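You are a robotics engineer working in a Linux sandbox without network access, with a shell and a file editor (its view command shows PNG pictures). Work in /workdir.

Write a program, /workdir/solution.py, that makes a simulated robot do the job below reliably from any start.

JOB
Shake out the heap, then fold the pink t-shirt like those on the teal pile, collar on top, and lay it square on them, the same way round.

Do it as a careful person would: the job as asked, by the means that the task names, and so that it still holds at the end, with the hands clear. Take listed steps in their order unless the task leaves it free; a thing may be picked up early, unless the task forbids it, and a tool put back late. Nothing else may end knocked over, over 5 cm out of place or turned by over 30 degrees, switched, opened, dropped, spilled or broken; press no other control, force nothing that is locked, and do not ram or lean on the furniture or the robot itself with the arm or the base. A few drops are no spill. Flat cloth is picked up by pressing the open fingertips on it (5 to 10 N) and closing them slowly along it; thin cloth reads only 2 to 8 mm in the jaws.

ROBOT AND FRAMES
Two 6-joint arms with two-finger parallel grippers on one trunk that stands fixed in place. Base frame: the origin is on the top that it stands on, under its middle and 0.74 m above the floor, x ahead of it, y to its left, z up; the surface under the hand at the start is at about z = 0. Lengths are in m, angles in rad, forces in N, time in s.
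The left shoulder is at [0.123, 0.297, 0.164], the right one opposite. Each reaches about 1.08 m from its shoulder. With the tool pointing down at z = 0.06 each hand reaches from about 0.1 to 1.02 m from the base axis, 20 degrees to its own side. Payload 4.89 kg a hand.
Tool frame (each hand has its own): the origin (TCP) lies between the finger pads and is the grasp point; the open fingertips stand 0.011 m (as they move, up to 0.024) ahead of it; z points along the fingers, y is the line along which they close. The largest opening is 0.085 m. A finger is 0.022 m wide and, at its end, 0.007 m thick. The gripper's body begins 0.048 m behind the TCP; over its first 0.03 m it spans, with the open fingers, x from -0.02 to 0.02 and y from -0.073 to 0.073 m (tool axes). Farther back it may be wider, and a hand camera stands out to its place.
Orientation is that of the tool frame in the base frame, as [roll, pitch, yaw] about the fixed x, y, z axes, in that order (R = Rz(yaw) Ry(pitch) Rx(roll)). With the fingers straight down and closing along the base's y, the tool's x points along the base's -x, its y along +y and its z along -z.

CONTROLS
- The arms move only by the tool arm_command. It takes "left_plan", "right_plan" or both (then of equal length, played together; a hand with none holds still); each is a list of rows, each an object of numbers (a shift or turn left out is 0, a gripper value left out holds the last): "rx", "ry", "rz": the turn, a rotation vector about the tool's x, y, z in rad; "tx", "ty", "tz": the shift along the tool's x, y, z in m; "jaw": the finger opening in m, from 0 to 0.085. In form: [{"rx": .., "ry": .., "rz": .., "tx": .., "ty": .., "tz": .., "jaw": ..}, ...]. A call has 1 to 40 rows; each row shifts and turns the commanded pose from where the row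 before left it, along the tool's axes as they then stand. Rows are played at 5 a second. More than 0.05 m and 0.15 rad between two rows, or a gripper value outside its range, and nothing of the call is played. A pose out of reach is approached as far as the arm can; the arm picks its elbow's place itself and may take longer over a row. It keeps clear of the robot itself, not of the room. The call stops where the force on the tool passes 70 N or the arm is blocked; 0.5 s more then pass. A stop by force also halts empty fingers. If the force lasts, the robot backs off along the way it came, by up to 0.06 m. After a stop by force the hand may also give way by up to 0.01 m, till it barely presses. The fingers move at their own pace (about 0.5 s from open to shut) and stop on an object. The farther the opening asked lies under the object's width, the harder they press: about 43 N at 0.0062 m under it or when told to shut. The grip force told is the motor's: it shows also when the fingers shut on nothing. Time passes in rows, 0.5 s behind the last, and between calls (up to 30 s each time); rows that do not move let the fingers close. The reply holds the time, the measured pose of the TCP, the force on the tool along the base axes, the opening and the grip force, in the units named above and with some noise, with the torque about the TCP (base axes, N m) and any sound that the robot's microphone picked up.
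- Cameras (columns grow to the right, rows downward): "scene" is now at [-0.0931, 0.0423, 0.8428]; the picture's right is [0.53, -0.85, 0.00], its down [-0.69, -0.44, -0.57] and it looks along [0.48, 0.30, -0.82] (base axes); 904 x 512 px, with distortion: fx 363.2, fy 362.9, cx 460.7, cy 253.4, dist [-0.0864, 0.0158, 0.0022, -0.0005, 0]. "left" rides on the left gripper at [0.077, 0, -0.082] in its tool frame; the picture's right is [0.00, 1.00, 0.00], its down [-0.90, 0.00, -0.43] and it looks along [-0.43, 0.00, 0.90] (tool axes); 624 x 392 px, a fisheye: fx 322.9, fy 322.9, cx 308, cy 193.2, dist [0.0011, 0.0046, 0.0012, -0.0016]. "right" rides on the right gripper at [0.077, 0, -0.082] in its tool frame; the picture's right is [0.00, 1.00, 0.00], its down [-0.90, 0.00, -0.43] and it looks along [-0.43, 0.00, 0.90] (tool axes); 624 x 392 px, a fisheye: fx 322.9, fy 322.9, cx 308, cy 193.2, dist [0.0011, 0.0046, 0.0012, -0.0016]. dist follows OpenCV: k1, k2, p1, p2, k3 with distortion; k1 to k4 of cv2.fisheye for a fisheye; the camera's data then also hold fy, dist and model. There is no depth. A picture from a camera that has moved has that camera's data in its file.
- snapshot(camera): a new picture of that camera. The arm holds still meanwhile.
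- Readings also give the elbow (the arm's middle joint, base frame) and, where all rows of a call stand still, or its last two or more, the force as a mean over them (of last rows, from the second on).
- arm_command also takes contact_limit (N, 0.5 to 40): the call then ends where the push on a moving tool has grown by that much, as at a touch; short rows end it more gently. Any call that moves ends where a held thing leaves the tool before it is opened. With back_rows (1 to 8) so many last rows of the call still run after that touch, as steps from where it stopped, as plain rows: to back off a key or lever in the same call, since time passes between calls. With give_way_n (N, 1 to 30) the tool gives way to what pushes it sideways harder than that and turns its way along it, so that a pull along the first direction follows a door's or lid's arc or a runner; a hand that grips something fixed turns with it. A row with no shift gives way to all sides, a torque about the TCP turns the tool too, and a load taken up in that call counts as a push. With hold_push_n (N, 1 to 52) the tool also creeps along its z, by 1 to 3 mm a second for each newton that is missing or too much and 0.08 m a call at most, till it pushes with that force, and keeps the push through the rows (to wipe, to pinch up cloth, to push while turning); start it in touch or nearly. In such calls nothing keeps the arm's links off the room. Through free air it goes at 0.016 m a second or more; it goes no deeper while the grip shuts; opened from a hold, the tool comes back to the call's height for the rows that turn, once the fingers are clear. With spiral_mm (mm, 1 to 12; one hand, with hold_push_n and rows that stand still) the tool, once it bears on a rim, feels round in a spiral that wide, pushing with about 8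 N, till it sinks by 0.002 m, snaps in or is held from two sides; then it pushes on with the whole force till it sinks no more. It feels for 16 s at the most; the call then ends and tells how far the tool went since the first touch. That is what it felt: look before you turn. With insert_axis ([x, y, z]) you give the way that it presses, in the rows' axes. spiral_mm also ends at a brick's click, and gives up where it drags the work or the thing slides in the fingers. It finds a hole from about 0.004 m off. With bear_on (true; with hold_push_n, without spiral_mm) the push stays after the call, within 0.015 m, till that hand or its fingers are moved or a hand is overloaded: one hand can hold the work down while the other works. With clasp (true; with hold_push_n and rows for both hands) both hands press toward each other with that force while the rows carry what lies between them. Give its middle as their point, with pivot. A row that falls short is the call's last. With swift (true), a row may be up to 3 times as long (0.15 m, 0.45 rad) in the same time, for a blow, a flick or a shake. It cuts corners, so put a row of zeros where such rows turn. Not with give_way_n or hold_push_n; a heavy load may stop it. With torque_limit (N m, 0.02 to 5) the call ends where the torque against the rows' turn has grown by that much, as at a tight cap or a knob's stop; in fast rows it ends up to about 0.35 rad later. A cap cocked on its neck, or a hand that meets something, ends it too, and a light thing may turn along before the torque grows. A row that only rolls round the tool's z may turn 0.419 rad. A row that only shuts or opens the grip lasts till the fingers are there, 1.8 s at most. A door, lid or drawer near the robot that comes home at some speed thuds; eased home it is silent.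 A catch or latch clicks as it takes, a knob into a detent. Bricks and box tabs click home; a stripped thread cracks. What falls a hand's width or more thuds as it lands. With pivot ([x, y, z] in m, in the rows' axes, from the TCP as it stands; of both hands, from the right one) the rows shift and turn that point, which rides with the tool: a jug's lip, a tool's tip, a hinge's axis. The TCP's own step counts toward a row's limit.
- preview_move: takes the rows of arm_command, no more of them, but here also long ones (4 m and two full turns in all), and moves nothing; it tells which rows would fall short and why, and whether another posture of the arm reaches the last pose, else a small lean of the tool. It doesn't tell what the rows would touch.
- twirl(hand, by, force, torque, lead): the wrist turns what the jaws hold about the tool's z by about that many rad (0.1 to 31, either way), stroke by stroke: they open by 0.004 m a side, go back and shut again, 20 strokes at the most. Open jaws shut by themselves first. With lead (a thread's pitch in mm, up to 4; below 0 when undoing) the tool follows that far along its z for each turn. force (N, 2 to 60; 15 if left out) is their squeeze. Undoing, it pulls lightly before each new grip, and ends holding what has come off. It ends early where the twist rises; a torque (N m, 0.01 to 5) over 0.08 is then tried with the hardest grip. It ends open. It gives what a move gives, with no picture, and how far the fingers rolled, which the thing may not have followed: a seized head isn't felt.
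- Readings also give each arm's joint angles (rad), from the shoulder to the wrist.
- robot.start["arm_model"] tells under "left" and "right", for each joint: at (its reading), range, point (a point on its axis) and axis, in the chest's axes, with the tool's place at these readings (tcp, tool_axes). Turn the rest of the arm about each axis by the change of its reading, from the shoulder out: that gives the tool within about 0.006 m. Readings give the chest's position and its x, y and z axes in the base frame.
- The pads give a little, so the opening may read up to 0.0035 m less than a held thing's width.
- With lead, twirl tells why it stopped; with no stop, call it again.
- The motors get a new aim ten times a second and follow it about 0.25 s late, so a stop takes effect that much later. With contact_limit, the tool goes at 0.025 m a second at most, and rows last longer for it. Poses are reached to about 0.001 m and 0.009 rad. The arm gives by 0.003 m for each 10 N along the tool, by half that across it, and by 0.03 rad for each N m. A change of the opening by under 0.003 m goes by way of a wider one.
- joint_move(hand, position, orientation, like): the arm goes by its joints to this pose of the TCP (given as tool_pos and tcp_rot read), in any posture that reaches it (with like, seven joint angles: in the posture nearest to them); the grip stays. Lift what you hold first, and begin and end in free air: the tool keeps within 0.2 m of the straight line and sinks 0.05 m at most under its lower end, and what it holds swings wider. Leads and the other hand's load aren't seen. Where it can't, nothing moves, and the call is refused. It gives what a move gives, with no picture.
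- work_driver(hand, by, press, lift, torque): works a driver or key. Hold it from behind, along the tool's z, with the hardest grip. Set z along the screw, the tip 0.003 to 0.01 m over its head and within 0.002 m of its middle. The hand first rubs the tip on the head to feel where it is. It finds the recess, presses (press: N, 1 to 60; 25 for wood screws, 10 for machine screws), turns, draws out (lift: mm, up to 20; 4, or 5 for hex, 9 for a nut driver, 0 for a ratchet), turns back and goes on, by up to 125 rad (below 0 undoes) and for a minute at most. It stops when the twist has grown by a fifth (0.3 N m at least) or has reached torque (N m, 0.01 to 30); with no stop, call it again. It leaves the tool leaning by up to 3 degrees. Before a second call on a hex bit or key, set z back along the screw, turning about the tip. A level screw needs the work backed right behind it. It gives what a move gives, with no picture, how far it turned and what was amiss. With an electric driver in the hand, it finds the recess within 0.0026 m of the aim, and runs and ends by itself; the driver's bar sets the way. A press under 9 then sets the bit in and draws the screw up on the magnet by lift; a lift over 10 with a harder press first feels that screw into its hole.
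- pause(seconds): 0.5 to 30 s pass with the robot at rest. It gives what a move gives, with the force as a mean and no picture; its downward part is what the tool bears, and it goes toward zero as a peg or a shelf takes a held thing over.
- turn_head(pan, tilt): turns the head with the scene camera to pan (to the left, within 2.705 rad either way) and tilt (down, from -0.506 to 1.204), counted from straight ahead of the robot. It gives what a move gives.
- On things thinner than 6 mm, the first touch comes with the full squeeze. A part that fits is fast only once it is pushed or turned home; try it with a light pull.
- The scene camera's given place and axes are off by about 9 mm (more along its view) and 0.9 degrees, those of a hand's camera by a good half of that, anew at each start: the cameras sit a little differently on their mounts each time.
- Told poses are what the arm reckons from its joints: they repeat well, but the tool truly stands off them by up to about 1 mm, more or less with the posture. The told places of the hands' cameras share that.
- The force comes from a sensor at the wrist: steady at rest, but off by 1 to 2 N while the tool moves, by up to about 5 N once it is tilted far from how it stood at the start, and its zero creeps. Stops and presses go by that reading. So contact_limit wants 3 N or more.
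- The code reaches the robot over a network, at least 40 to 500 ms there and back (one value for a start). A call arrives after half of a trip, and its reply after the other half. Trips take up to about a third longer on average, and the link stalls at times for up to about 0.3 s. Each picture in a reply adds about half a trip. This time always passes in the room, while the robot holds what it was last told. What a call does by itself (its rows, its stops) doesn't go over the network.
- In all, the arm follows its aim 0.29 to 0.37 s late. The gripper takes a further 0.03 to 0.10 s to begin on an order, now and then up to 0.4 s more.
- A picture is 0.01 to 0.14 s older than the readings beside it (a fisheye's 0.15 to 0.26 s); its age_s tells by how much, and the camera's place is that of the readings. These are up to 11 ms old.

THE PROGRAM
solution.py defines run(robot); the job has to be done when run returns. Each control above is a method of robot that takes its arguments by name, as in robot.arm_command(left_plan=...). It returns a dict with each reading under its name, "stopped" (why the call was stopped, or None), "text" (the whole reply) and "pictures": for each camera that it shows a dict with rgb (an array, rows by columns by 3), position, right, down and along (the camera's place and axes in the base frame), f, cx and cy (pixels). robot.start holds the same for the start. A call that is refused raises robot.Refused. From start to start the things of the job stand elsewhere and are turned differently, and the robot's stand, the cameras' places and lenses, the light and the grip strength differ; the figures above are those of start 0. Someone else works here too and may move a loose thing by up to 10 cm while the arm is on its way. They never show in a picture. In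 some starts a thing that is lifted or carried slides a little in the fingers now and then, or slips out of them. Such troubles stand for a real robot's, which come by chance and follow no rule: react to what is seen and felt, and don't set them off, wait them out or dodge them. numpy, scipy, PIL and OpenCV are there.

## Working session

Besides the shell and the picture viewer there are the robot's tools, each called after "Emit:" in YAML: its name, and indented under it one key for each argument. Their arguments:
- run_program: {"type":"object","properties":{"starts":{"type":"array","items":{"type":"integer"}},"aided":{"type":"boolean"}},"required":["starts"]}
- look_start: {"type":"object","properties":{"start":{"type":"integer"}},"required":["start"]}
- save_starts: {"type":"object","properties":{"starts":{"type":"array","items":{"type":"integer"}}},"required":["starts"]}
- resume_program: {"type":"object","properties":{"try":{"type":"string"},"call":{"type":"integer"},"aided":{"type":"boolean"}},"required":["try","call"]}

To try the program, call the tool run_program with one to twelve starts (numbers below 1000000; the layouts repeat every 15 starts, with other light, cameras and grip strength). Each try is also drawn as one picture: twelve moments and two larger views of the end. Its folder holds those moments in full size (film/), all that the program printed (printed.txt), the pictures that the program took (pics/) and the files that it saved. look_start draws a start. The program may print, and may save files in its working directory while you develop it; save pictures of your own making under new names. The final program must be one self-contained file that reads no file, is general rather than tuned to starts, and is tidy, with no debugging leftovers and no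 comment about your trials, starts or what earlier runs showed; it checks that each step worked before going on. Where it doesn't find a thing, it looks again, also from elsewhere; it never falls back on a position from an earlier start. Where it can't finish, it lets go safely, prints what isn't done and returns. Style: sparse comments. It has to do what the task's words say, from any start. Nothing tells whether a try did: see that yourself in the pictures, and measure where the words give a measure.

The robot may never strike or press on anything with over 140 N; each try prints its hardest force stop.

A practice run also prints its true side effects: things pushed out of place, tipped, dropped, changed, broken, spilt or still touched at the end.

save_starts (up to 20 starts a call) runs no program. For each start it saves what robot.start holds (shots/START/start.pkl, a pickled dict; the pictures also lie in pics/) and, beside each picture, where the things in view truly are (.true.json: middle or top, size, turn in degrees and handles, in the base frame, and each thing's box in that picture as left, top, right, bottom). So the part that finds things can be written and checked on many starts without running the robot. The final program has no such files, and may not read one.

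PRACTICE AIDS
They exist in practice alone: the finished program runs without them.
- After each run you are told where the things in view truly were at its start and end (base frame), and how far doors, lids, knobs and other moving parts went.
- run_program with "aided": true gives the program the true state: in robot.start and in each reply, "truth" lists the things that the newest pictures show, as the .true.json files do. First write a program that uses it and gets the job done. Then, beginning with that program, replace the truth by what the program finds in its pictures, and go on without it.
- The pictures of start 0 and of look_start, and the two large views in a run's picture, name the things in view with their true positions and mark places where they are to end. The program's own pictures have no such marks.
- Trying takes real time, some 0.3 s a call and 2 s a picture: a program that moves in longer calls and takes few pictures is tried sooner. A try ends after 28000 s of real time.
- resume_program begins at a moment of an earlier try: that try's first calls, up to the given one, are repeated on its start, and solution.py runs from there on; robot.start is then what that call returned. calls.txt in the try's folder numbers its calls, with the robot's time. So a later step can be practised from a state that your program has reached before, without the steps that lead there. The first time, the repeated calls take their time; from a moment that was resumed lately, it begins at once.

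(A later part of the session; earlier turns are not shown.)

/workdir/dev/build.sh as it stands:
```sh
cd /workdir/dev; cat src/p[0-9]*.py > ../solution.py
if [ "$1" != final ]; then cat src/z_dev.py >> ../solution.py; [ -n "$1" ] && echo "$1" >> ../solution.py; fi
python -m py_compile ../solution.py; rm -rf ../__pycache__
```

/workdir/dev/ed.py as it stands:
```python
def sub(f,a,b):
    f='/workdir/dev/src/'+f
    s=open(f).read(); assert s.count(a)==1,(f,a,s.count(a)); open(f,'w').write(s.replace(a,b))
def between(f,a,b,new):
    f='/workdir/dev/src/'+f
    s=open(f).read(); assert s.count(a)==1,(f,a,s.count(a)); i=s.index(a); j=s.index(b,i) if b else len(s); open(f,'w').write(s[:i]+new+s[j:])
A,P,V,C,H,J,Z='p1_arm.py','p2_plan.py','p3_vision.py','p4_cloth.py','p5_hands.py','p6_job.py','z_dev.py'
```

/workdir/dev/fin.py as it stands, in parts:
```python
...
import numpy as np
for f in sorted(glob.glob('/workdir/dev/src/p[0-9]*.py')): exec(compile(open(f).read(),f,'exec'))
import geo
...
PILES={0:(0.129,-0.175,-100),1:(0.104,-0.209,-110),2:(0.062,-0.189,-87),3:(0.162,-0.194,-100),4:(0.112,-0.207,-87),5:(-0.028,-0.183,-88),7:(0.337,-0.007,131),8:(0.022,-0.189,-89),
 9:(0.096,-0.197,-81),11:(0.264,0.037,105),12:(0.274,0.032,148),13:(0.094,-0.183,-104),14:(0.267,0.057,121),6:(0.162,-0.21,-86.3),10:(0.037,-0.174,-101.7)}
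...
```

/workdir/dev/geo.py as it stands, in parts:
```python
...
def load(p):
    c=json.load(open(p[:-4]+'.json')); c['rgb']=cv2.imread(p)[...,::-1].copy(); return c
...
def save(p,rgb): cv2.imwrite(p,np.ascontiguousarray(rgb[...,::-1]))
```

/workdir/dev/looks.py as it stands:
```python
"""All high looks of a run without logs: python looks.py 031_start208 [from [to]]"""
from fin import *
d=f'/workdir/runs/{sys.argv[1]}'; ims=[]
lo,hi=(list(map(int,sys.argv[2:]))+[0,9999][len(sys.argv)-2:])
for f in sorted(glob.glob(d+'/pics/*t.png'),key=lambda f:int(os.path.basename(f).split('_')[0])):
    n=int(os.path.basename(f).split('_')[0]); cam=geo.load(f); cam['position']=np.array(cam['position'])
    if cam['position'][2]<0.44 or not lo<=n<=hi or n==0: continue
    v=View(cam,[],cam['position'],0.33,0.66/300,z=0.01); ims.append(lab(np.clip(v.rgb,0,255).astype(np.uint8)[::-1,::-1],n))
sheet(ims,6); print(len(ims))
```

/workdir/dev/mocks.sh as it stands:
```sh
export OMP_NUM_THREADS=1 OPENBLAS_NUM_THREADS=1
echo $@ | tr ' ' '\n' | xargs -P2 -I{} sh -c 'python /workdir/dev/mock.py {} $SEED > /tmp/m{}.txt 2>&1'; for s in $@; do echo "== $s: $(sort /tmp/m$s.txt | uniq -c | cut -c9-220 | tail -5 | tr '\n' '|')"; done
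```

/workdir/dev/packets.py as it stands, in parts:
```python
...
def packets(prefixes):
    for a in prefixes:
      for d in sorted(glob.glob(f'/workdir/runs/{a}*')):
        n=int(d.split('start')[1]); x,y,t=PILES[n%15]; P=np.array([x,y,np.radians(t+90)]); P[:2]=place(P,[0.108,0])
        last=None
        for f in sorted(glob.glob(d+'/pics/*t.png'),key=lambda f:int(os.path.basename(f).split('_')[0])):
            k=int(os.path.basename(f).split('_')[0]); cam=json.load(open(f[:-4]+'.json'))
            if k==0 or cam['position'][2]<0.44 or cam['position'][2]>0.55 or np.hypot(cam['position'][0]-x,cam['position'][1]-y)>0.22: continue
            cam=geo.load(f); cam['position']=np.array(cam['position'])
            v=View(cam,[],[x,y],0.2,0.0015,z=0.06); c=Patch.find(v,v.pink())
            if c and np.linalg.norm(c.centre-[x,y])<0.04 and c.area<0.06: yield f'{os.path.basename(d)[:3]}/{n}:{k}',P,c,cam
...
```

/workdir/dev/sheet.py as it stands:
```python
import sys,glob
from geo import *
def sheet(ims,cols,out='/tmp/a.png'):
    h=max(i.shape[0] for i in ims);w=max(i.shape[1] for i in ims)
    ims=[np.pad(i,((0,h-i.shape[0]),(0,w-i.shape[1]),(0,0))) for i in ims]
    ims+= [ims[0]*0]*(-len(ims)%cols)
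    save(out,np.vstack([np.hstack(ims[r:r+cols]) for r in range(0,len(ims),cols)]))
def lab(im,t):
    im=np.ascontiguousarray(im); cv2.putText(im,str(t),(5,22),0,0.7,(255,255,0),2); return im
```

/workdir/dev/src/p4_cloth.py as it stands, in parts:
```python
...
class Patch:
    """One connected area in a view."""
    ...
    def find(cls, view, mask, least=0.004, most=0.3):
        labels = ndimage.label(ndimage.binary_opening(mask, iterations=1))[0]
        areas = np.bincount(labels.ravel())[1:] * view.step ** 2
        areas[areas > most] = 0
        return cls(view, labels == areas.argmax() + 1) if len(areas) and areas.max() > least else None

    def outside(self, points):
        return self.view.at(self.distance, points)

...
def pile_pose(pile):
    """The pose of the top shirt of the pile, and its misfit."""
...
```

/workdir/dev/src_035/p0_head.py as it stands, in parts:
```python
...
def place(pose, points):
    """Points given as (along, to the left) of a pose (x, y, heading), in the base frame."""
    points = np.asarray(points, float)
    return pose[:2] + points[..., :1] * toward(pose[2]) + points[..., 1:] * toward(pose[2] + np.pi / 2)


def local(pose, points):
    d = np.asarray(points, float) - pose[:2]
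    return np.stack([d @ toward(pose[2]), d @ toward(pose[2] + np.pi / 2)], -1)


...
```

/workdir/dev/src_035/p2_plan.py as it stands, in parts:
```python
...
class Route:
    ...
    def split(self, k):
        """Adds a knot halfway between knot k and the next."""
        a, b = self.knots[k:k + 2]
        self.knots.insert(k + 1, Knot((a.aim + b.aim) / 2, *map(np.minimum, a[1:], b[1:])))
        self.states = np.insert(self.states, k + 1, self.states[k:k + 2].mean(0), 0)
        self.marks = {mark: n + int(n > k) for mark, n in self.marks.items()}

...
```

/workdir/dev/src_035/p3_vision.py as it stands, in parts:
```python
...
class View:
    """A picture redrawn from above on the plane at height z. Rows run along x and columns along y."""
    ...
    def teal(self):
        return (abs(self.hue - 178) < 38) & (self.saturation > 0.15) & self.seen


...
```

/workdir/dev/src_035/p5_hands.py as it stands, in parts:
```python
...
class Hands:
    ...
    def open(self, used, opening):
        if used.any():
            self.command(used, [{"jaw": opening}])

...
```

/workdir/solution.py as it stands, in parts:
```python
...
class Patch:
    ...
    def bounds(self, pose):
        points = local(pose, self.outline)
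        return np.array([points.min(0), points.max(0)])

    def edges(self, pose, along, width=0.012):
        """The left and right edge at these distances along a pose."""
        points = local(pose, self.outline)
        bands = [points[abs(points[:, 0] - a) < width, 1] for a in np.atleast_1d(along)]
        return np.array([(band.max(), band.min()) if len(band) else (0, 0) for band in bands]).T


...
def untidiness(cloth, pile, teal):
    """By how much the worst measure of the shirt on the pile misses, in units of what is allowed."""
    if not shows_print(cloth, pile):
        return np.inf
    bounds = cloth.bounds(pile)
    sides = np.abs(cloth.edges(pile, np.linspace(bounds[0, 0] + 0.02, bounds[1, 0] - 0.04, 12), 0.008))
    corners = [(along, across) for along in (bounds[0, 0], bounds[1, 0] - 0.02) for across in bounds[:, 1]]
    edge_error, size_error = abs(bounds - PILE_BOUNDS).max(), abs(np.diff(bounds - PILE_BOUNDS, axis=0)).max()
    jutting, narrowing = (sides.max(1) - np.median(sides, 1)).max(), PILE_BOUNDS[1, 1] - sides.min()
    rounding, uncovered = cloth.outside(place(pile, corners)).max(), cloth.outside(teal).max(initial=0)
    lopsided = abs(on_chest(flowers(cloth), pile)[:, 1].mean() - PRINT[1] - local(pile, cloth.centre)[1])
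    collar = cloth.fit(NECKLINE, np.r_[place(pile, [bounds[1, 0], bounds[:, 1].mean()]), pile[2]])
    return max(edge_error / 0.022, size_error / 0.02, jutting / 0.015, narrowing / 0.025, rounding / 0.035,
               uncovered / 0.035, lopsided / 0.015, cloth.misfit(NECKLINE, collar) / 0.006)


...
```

View /tmp/b.png

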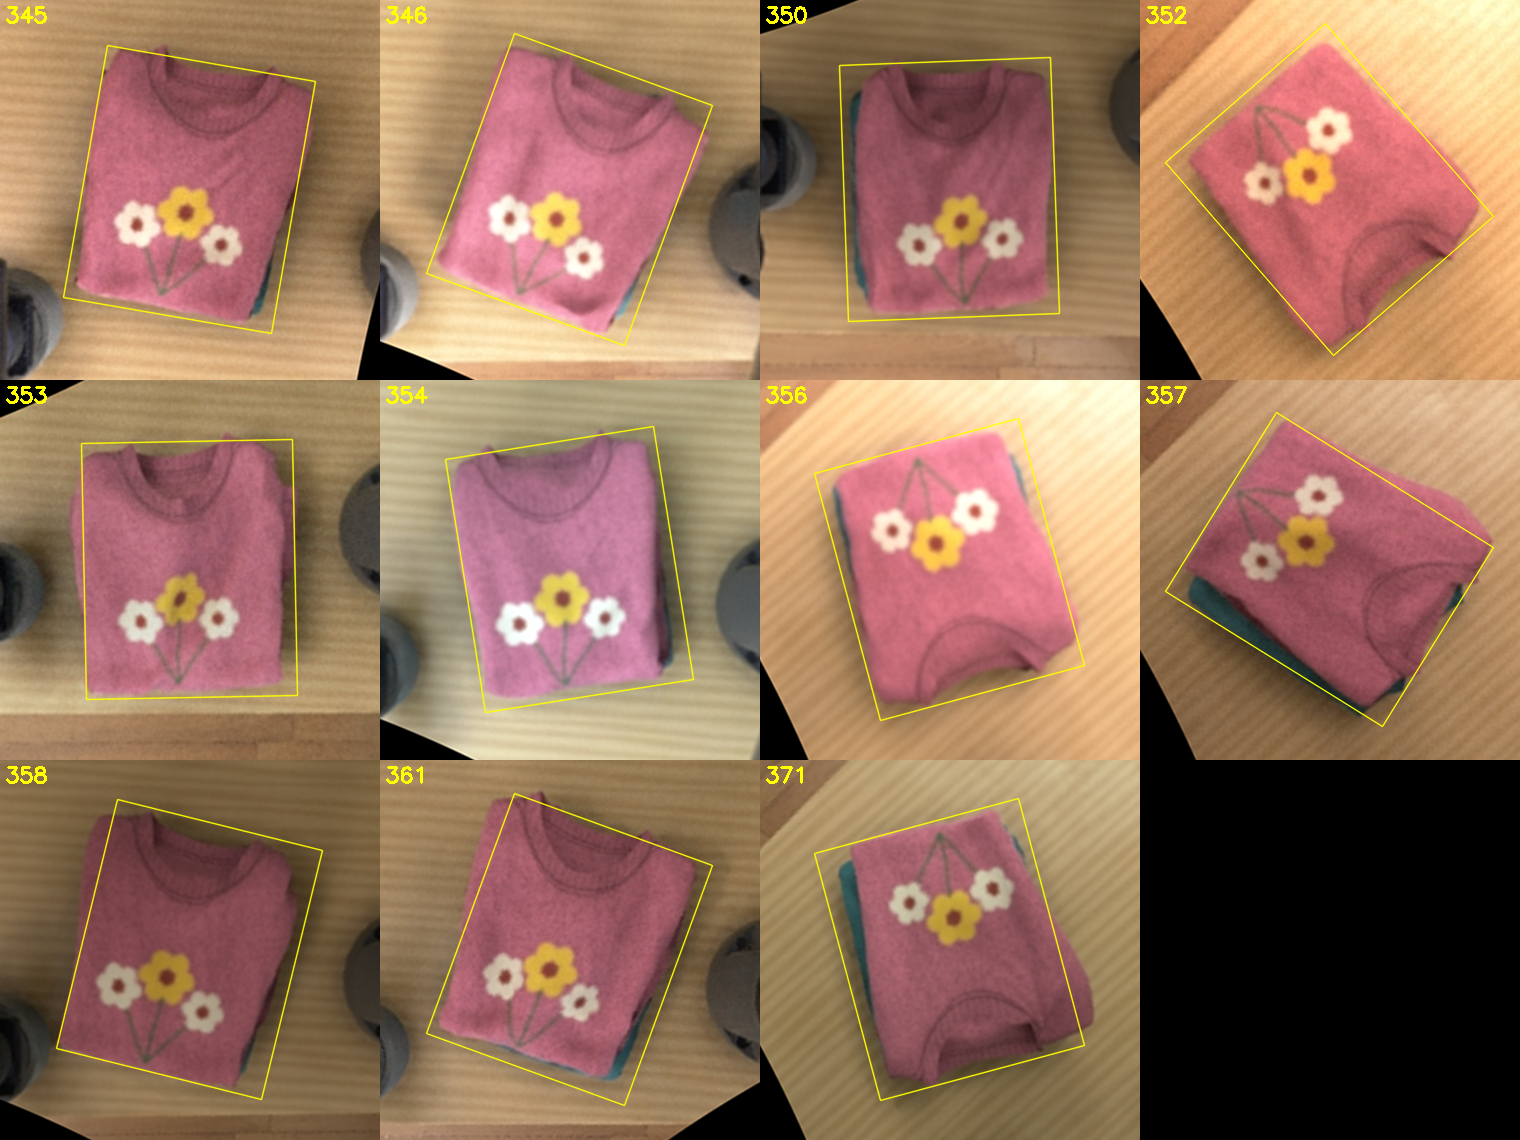

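View /tmp/a.png

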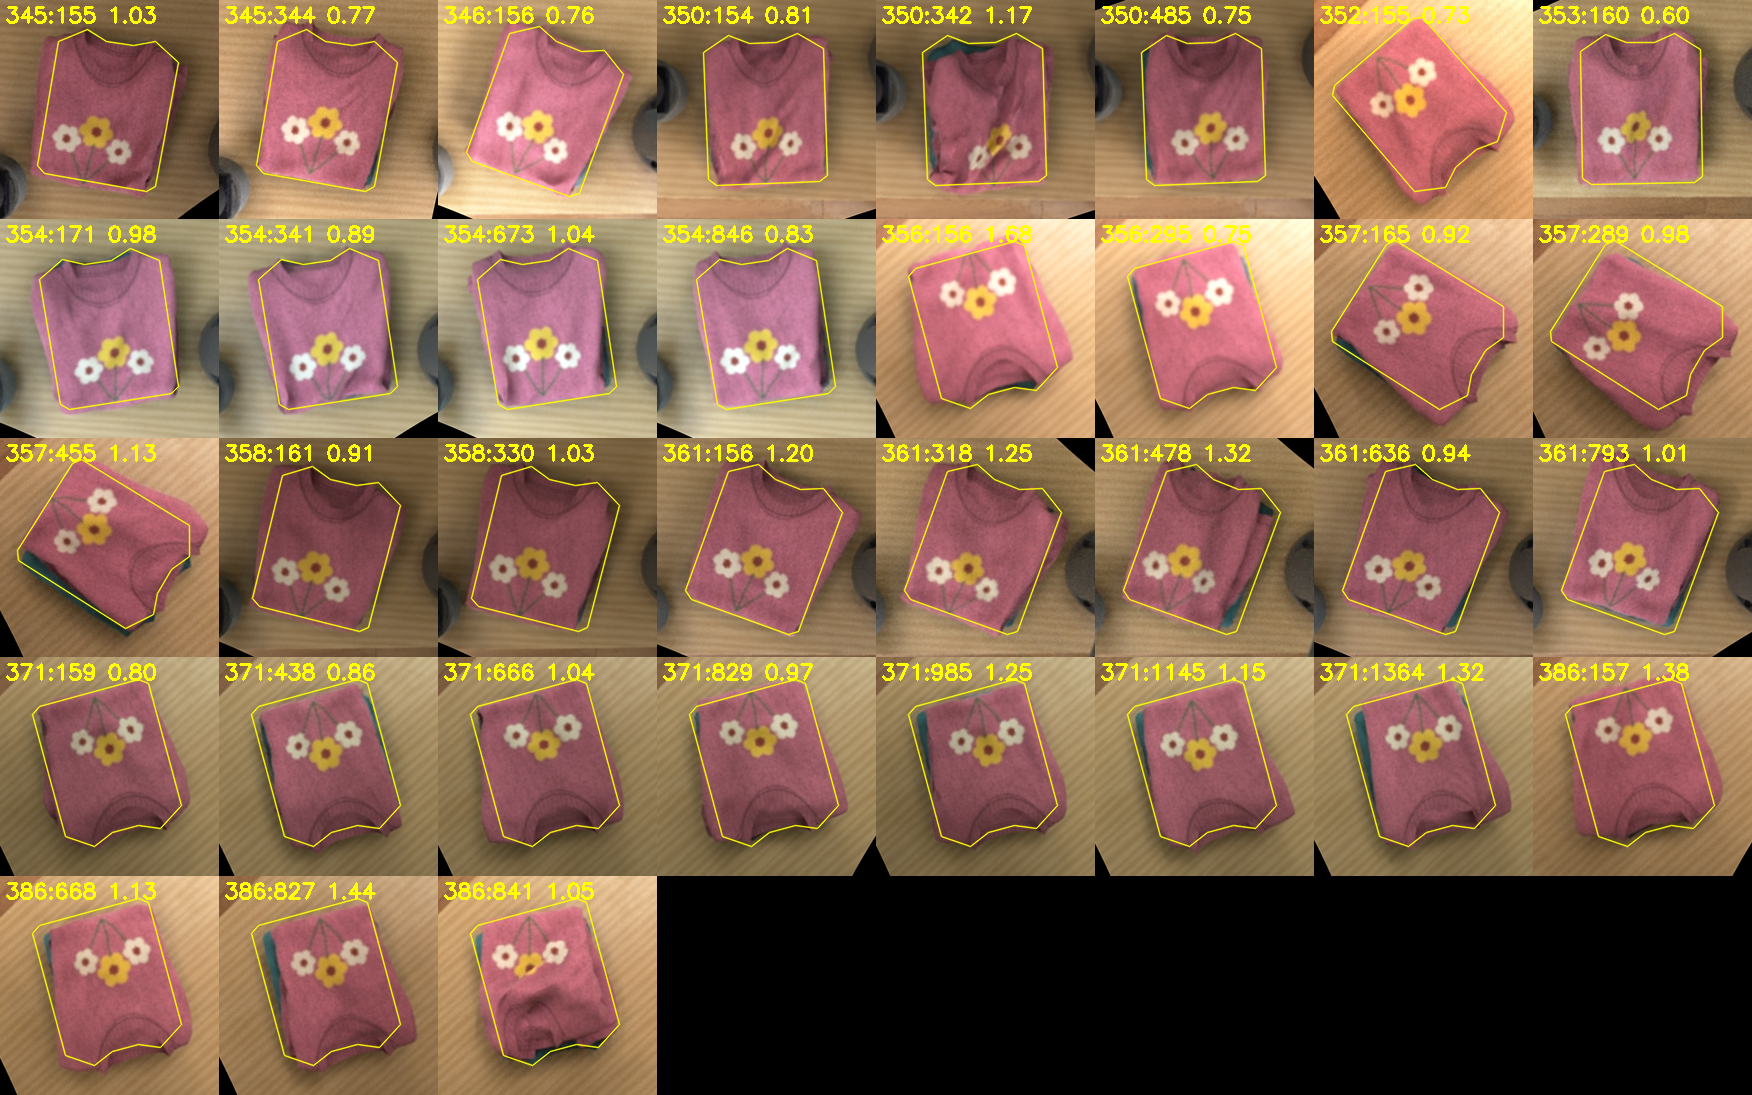

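```bash
cd /workdir/dev; cat > /tmp/n.py <<'EOF'
import sys; sys.path.insert(0,'/workdir/dev')
from packets import *
out=[]
for name,P,c,cam in packets(['035','036','037']):
    v=c.view; teal=v.xy[ndimage.binary_opening(v.teal()&(np.linalg.norm(v.xy-c.centre,axis=-1)<0.16),iterations=4)]
    out.append((round(float(c.outside(teal).max(initial=0))*1000),name))
print(sorted(out,reverse=True)[:24])
d='/workdir/runs/037_start357'; x,y,t=PILES[12]; P=np.array([x,y,np.radians(t+90)]); P[:2]=place(P,[0.108,0])
for f in sorted(glob.glob(d+'/pics/*t.png'),key=lambda f:int(os.path.basename(f).split('_')[0])):
    j=json.load(open(f[:-4]+'.json'))
    if j['position'][2]<0.44: continue
    s=''
    if j['position'][2]<0.55:
        cam=geo.load(f); cam['position']=np.array(cam['position']); v=View(cam,[],[x,y],0.25,z=0.04); p=Patch.find(v,v.teal(),least=0.015,most=0.08)
        if p: s=(local(P,pile_pose(p)[0][:2])*1000).round()
    print(os.path.basename(f),np.round(j['position'],2),round(np.degrees(np.arctan2(j['right'][1],j['right'][0]))),s)
EOF
python /tmp/n.py; python looks.py 037_start386 830 1400
```

```text
[(20, '037/357:455'), (15, '037/350:342'), (14, '037/386:827'), (14, '037/361:478'), (13, '037/357:165'), (0, '037/386:841'), (0, '037/386:668'), (0, '037/386:157'), (0, '037/371:985'), (0, '037/371:829'), (0, '037/371:666'), (0, '037/371:438'), (0, '037/371:159'), (0, '037/371:1364'), (0, '037/371:1145'), (0, '037/361:793'), (0, '037/361:636'), (0, '037/361:318'), (0, '037/361:156'), (0, '037/358:330'), (0, '037/358:161'), (0, '037/357:289'), (0, '037/356:295'), (0, '037/356:156')]
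015_left.png [0.27 0.04 0.5 ] 89 [13.  0.]
021_right.png [ 0.45 -0.51  0.6 ] 78 
054_right.png [ 0.52 -0.25  0.6 ] 110 
059_right.png [ 0.48 -0.32  0.6 ] 132 
064_left.png [ 0.36 -0.11  0.58] 30 
068_left.png [ 0.36 -0.11  0.58] 30 
073_right.png [ 0.48 -0.31  0.6 ] 46 
078_right.png [ 0.48 -0.32  0.6 ] 161 
082_right.png [ 0.48 -0.32  0.6 ] 164 
111_right.png [ 0.46 -0.31  0.6 ] 105 
127_right.png [ 0.48 -0.3   0.6 ] 107 
143_right.png [ 0.46 -0.27  0.6 ] 110 
148_left.png [0.27 0.02 0.5 ] 148 [5. 8.]
165_left.png [0.28 0.02 0.5 ] 29 
191_right.png [ 0.46 -0.31  0.6 ] 165 
215_right.png [ 0.51 -0.31  0.6 ] 164 
238_right.png [ 0.45 -0.28  0.6 ] 169 
253_right.png [ 0.48 -0.3   0.6 ] 166 
268_right.png [ 0.5  -0.28  0.6 ] 167 
272_left.png [0.28 0.03 0.5 ] 29 [  9. -11.]
289_left.png [0.26 0.03 0.5 ] 27 
313_right.png [ 0.46 -0.31  0.6 ] 165 
336_right.png [ 0.56 -0.26  0.6 ] 168 
357_right.png [ 0.46 -0.36  0.6 ] 39 
379_right.png [ 0.56 -0.26  0.6 ] 167 
384_right.png [ 0.53 -0.3   0.6 ] -167 
406_right.png [ 0.46 -0.31  0.6 ] 105 
420_right.png [ 0.48 -0.29  0.6 ] 107 
435_right.png [ 0.45 -0.28  0.6 ] 111 
439_left.png [0.26 0.03 0.5 ] 147 [4. 8.]
455_left.png [0.28 0.02 0.5 ] 29 
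79
```

View /tmp/a.png

```text
read_image /tmp/a.png failed: ret.returncode=1, ret.stderr=b'convert: the picture is 1800x4200 pixels; each side may be at most 4096\n'
```

```bash
cd /workdir/dev; python -c "
from PIL import Image
im=Image.open('/tmp/a.png').crop((0,0,1800,2400)).resize((1050,1400)); im.save('/tmp/c.png')"
cp -r src src_037; cp src_035/*.py src/; cat > /tmp/e.py <<'EOF'
from ed import *
sub(C,"uncovered / 0.035","uncovered / 0.018")
EOF
python - < /tmp/e.py; sh build.sh final; diff ../solution.py solution_035.txt; FACE=0 STEPS=12 sh mocks.sh 0 12; sh build.sh final
```

```text
648c648
<                uncovered / 0.018, lopsided / 0.015, cloth.misfit(NECKLINE, collar) / 0.006)
---
>                uncovered / 0.035, lopsided / 0.015, cloth.misfit(NECKLINE, collar) / 0.006)
== 0: 0 cpu 19 lifts 0|The shirt lies folded on the pile.|
== 12: 12 cpu 18 lifts 0|The shirt lies folded on the pile.|
```

View /tmp/c.png

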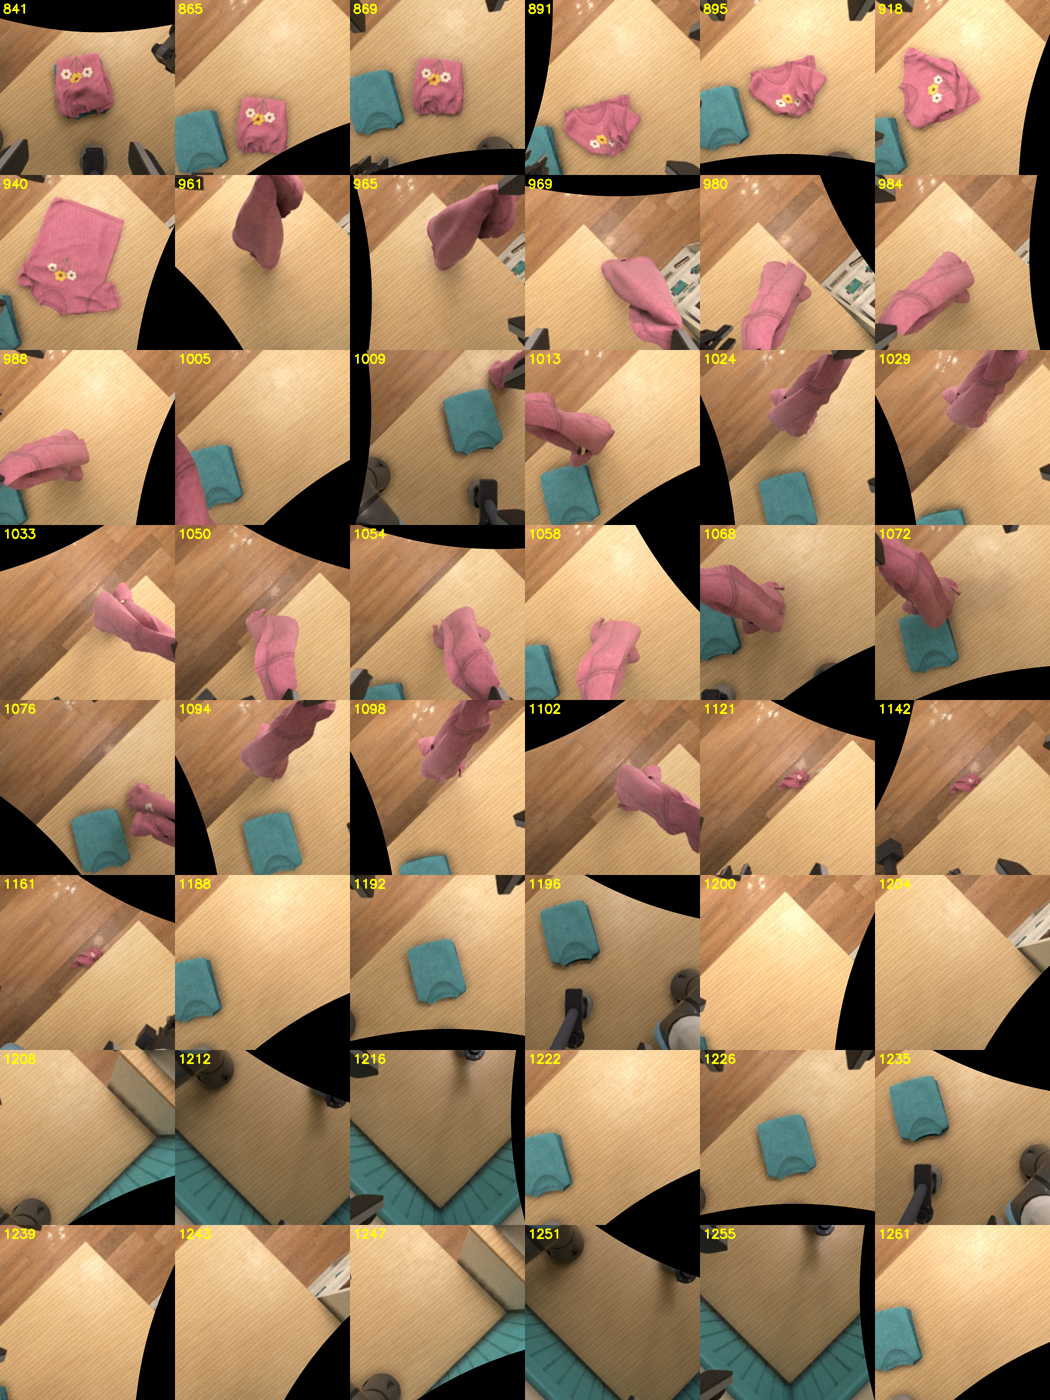

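Emit:
run_program:
  starts: [390,391,392,393,394,395,396,397,398,399]

```text
start 390: the program ran to its end; ended at 242 s after 131 calls; force stops 0; side effects: none; picture: runs/038_start390/film.png
truly, at the start (base frame, m): pink t-shirt middle [0.362, 0.413, 0.032], its own corners (two of the hem, then the upper outer ends) [[0.281, 0.382, 0.002], [0.353, 0.416, 0.002], [0.429, 0.326, 0.001], [0.291, 0.474, 0.001]], the middle of its top edge [0.455, 0.404, 0.002], 20% lying open
truly, at the end (base frame, m): pink t-shirt middle [0.122, -0.174, 0.056], its own corners (two of the hem, then the upper outer ends) [[0.224, -0.154, 0.047], [0.198, -0.26, 0.046], [0.158, -0.157, 0.072], [0.154, -0.209, 0.057]], the middle of its top edge [0.225, -0.196, 0.043], 27% lying open; folded teal t-shirt middle [0.129, -0.175, 0.031], turned -100.0 degrees; folded teal t-shirt middle [0.139, -0.178, 0.01], turned -102.0 degrees
The shirt lies folded on the pile.

start 391: the program ran to its end; ended at 232 s after 134 calls; force stops 0; side effects: none; picture: runs/038_start391/film.png
truly, at the start (base frame, m): pink t-shirt middle [0.323, 0.31, 0.032], its own corners (two of the hem, then the upper outer ends) [[0.238, 0.319, 0.002], [0.317, 0.316, 0.001], [0.342, 0.201, 0.001], [0.29, 0.397, 0.001]], the middle of its top edge [0.402, 0.258, 0.002], 21% lying open; stick pin leaflet middle [0.574, 0.815, 0.353], turned -90.0 degrees; charm display leaflet middle [0.574, 0.815, 0.053], turned -90.0 degrees
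truly, at the end (base frame, m): pink t-shirt middle [0.098, -0.203, 0.056], its own corners (two of the hem, then the upper outer ends) [[0.215, -0.196, 0.045], [0.165, -0.277, 0.054], [0.151, -0.182, 0.066], [0.123, -0.25, 0.05]], the middle of its top edge [0.199, -0.227, 0.047], 27% lying open; folded teal t-shirt middle [0.104, -0.208, 0.031], turned -110.0 degrees; folded teal t-shirt middle [0.113, -0.205, 0.01], turned -112.0 degrees
The shirt lies folded on the pile.

start 392: the program ran to its end; ended at 1311 s after 663 calls; force stops 0; side effects: none; picture: runs/038_start392/film.png
truly, at the start (base frame, m): pink t-shirt middle [0.298, 0.306, 0.032], its own corners (two of the hem, then the upper outer ends) [[0.212, 0.295, 0.002], [0.29, 0.311, 0.001], [0.342, 0.205, 0.001], [0.244, 0.383, 0.001]], the middle of its top edge [0.387, 0.275, 0.002], 20% lying open; stick pin leaflet middle [0.524, 0.765, 0.353], turned -90.0 degrees; charm display leaflet middle [0.524, 0.765, 0.053], turned -90.0 degrees
truly, at the end (base frame, m): pink t-shirt middle [0.052, -0.185, 0.057], its own corners (two of the hem, then the upper outer ends) [[0.139, -0.164, 0.058], [0.142, -0.227, 0.059], [0.109, -0.159, 0.067], [0.083, -0.217, 0.061]], the middle of its top edge [0.155, -0.178, 0.043], 27% lying open; folded teal t-shirt middle [0.061, -0.189, 0.031], turned -87.0 degrees; folded teal t-shirt middle [0.072, -0.183, 0.01], turned -90.0 degrees
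Trying again: the cloth slipped out of the fingers
Trying again: the cloth slipped out of the fingers
Trying again: a move ended early: stopped in row 11 (left hand): the arm was blocked; the commanded pose is now the measured one
Trying again: a move ended early: stopped in row 6 (left hand): the arm was blocked (forearm on something outside); the commanded pose is now the measured one
Trying again: a move ended early: stopped in row 6 (left hand): the arm was blocked (forearm on something outside); the commanded pose is now the measured one
Trying again: the fingers caught no cloth
The shirt lies folded on the pile.

start 393: the program ran to its end; ended at 230 s after 131 calls; force stops 0; side effects: none; picture: runs/038_start393/film.png
truly, at the start (base frame, m): pink t-shirt middle [0.377, 0.464, 0.032], its own corners (two of the hem, then the upper outer ends) [[0.291, 0.455, 0.002], [0.37, 0.468, 0.002], [0.418, 0.361, 0.001], [0.326, 0.541, 0.001]], the middle of its top edge [0.465, 0.429, 0.002], 20% lying open; stick pin leaflet middle [0.574, 0.865, 0.353], turned -90.0 degrees
truly, at the end (base frame, m): pink t-shirt middle [0.152, -0.19, 0.055], its own corners (two of the hem, then the upper outer ends) [[0.25, -0.189, 0.052], [0.231, -0.249, 0.058], [0.208, -0.173, 0.06], [0.176, -0.208, 0.046]], the middle of its top edge [0.261, -0.213, 0.043], 28% lying open; folded teal t-shirt middle [0.162, -0.194, 0.031], turned -100.0 degrees; folded teal t-shirt middle [0.172, -0.197, 0.01], turned -103.0 degrees
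The shirt lies folded on the pile.

start 394: the program ran to its end; ended at 253 s after 130 calls; force stops 0; side effects: none; picture: runs/038_start394/film.png
truly, at the start (base frame, m): pink t-shirt middle [0.382, 0.395, 0.032], its own corners (two of the hem, then the upper outer ends) [[0.298, 0.376, 0.002], [0.374, 0.398, 0.002], [0.435, 0.298, 0.001], [0.322, 0.466, 0.001]], the middle of its top edge [0.473, 0.371, 0.002], 21% lying open; stick pin leaflet middle [0.574, 0.815, 0.353], turned -90.0 degrees; charm display leaflet middle [0.574, 0.815, 0.053], turned -90.0 degrees
truly, at the end (base frame, m): pink t-shirt middle [0.1, -0.208, 0.054], its own corners (two of the hem, then the upper outer ends) [[0.195, -0.177, 0.048], [0.194, -0.262, 0.048], [0.148, -0.186, 0.058], [0.14, -0.233, 0.047]], the middle of its top edge [0.207, -0.193, 0.043], 29% lying open; folded teal t-shirt middle [0.112, -0.207, 0.031], turned -87.0 degrees; folded teal t-shirt middle [0.123, -0.201, 0.01], turned -90.0 degrees
The shirt lies folded on the pile.

start 395: the program ran to its end; ended at 744 s after 346 calls; force stops 0; side effects: none; picture: runs/038_start395/film.png
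truly, at the start (base frame, m): pink t-shirt middle [0.279, 0.415, 0.032], its own corners (two of the hem, then the upper outer ends) [[0.193, 0.41, 0.002], [0.271, 0.42, 0.001], [0.316, 0.311, 0.001], [0.23, 0.495, 0.001]], the middle of its top edge [0.365, 0.378, 0.002], 21% lying open; stick pin leaflet middle [0.474, 0.815, 0.353], turned -90.0 degrees
truly, at the end (base frame, m): pink t-shirt middle [-0.034, -0.176, 0.056], its own corners (two of the hem, then the upper outer ends) [[0.057, -0.131, 0.05], [0.053, -0.217, 0.063], [0.019, -0.139, 0.059], [0.004, -0.178, 0.046]], the middle of its top edge [0.071, -0.173, 0.043], 27% lying open; folded teal t-shirt middle [-0.028, -0.183, 0.031], turned -88.0 degrees; folded teal t-shirt middle [-0.018, -0.179, 0.01], turned -91.0 degrees
The shirt lies folded on the pile.

start 396: the program ran to its end; ended at 538 s after 293 calls; force stops 0; side effects: none; picture: runs/038_start396/film.png
truly, at the start (base frame, m): pink t-shirt middle [0.398, 0.4, 0.032], its own corners (two of the hem, then the upper outer ends) [[0.322, 0.358, 0.002], [0.389, 0.401, 0.002], [0.476, 0.323, 0.001], [0.319, 0.451, 0.001]], the middle of its top edge [0.491, 0.404, 0.002], 20% lying open; stick pin leaflet middle [0.574, 0.815, 0.353], turned -90.0 degrees; charm display leaflet middle [0.574, 0.815, 0.053], turned -90.0 degrees
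truly, at the end (base frame, m): pink t-shirt middle [0.154, -0.211, 0.058], its own corners (two of the hem, then the upper outer ends) [[0.243, -0.179, 0.049], [0.218, -0.232, 0.056], [0.211, -0.212, 0.054], [0.184, -0.25, 0.053]], the middle of its top edge [0.266, -0.205, 0.047], 25% lying open; folded teal t-shirt middle [0.159, -0.209, 0.031], turned -86.0 degrees; folded teal t-shirt middle [0.171, -0.203, 0.01], turned -89.0 degrees
The shirt lies folded on the pile.

start 397: the program ran to its end; ended at 536 s after 297 calls; force stops 0; side effects: none; picture: runs/038_start397/film.png
truly, at the start (base frame, m): pink t-shirt middle [0.505, -0.511, 0.032], its own corners (two of the hem, then the upper outer ends) [[0.572, -0.456, 0.002], [0.514, -0.51, 0.002], [0.415, -0.447, 0.001], [0.59, -0.548, 0.001]], the middle of its top edge [0.413, -0.529, 0.002], 21% lying open; folded teal t-shirt middle [0.337, -0.007, 0.031], turned 131.0 degrees; folded teal t-shirt middle [0.329, -0.013, 0.01], turned 128.0 degrees; stick pin leaflet middle [0.666, -0.982, 0.353], turned 135.0 degrees
truly, at the end (base frame, m): pink t-shirt middle [0.338, -0.007, 0.055], its own corners (two of the hem, then the upper outer ends) [[0.274, -0.075, 0.055], [0.231, -0.013, 0.05], [0.313, -0.068, 0.063], [0.293, -0.018, 0.05]], the middle of its top edge [0.256, -0.081, 0.045], 28% lying open; folded teal t-shirt middle [0.337, -0.007, 0.031], turned 131.0 degrees; folded teal t-shirt middle [0.329, -0.013, 0.01], turned 128.0 degrees
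The shirt lies folded on the pile.

start 398: the program ran to its end; ended at 1468 s after 708 calls; force stops 0; side effects: none; picture: runs/038_start398/film.png
truly, at the start (base frame, m): pink t-shirt middle [0.309, 0.282, 0.032], its own corners (two of the hem, then the upper outer ends) [[0.223, 0.278, 0.002], [0.302, 0.287, 0.001], [0.344, 0.178, 0.001], [0.262, 0.363, 0.001]], the middle of its top edge [0.394, 0.243, 0.002], 21% lying open; stick pin leaflet middle [0.524, 0.765, 0.353], turned -90.0 degrees; charm display leaflet middle [0.524, 0.765, 0.053], turned -90.0 degrees
truly, at the end (base frame, m): pink t-shirt middle [0.017, -0.192, 0.057], its own corners (two of the hem, then the upper outer ends) [[0.104, -0.151, 0.053], [0.095, -0.251, 0.048], [0.092, -0.266, 0.056], [0.055, -0.224, 0.049]], the middle of its top edge [0.132, -0.187, 0.043], 27% lying open; folded teal t-shirt middle [0.021, -0.189, 0.031], turned -89.0 degrees; folded teal t-shirt middle [0.032, -0.185, 0.01], turned -91.0 degrees
The shirt lies folded on the pile.

start 399: the program ran to its end; ended at 233 s after 138 calls; force stops 0; side effects: none; picture: runs/038_start399/film.png
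truly, at the start (base frame, m): pink t-shirt middle [0.351, 0.427, 0.032], its own corners (two of the hem, then the upper outer ends) [[0.266, 0.442, 0.002], [0.345, 0.433, 0.002], [0.362, 0.317, 0.001], [0.323, 0.516, 0.001]], the middle of its top edge [0.426, 0.37, 0.002], 21% lying open; stick pin leaflet middle [0.524, 0.865, 0.353], turned -90.0 degrees
truly, at the end (base frame, m): pink t-shirt middle [0.086, -0.198, 0.056], its own corners (two of the hem, then the upper outer ends) [[0.171, -0.172, 0.046], [0.189, -0.254, 0.051], [0.136, -0.168, 0.064], [0.142, -0.224, 0.047]], the middle of its top edge [0.192, -0.177, 0.043], 28% lying open; folded teal t-shirt middle [0.096, -0.197, 0.031], turned -81.0 degrees; folded teal t-shirt middle [0.108, -0.185, 0.01], turned -83.0 degrees
The shirt lies folded on the pile.
```

```bash
cd /workdir/dev; python fin.py 038; cp /tmp/a.png /tmp/b.png; cat > /tmp/n.py <<'EOF'
import sys; sys.path.insert(0,'/workdir/dev')
from packets import *
for name,P,c,cam in packets(['038']):
    b=c.bounds(P); s=np.abs(c.edges(P,np.linspace(b[0,0]+0.02,b[1,0]-0.04,12),0.008))
    print(name,'U %.2f'%untidiness(c,P,np.zeros((0,2))),'jut %.0f'%(1000*(s.max(1)-np.median(s,1)).max()))
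EOF
python /tmp/n.py; python looks.py 038_start392; python -c "
from PIL import Image
im=Image.open('/tmp/a.png'); im.resize((im.width*2//3,im.height*2//3)).save('/tmp/c.png')"; md5sum ../solution.py; ls /workdir
```

```text
390 x [-112.  107.] y [-101.   97.] size [[219. 197.]]
391 x [-113.  112.] y [-104.  102.] size [[225. 206.]]
392 x [-120.  101.] y [-100.  101.] size [[221. 201.]]
393 x [-120.  110.] y [-109.   92.] size [[230. 201.]]
394 x [-126.  101.] y [-102.  105.] size [[227. 206.]]
395 x [-115.  111.] y [-106.   94.] size [[226. 200.]]
396 x [-112.  112.] y [-91.  92.] size [[224. 183.]]
397 x [-108.  111.] y [-100.   96.] size [[219. 196.]]
398 x [-114.  112.] y [-94. 100.] size [[226. 194.]]
399 x [-131.   98.] y [-99. 101.] size [[229. 201.]]
038/390:160 U 0.65 jut 8
038/391:163 U 0.64 jut 8
038/392:175 U 1.33 jut 15
038/392:360 U 0.99 jut 11
038/392:719 U 0.67 jut 6
038/393:158 U 0.57 jut 8
038/394:159 U 0.70 jut 7
038/395:157 U 1.26 jut 16
038/395:394 U 0.71 jut 9
038/396:160 U 0.94 jut 9
038/396:336 U 0.75 jut 7
038/397:163 U 0.74 jut 9
038/397:339 U 0.71 jut 5
038/398:157 U 0.81 jut 8
038/398:416 U 0.97 jut 11
038/398:771 U 0.78 jut 5
038/399:166 U 0.76 jut 8
46
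d0cb493c6c2ac2e3b5ed3398904dc92e  ../solution.py
dev
pics
runs
shots
solution.py
start0
```

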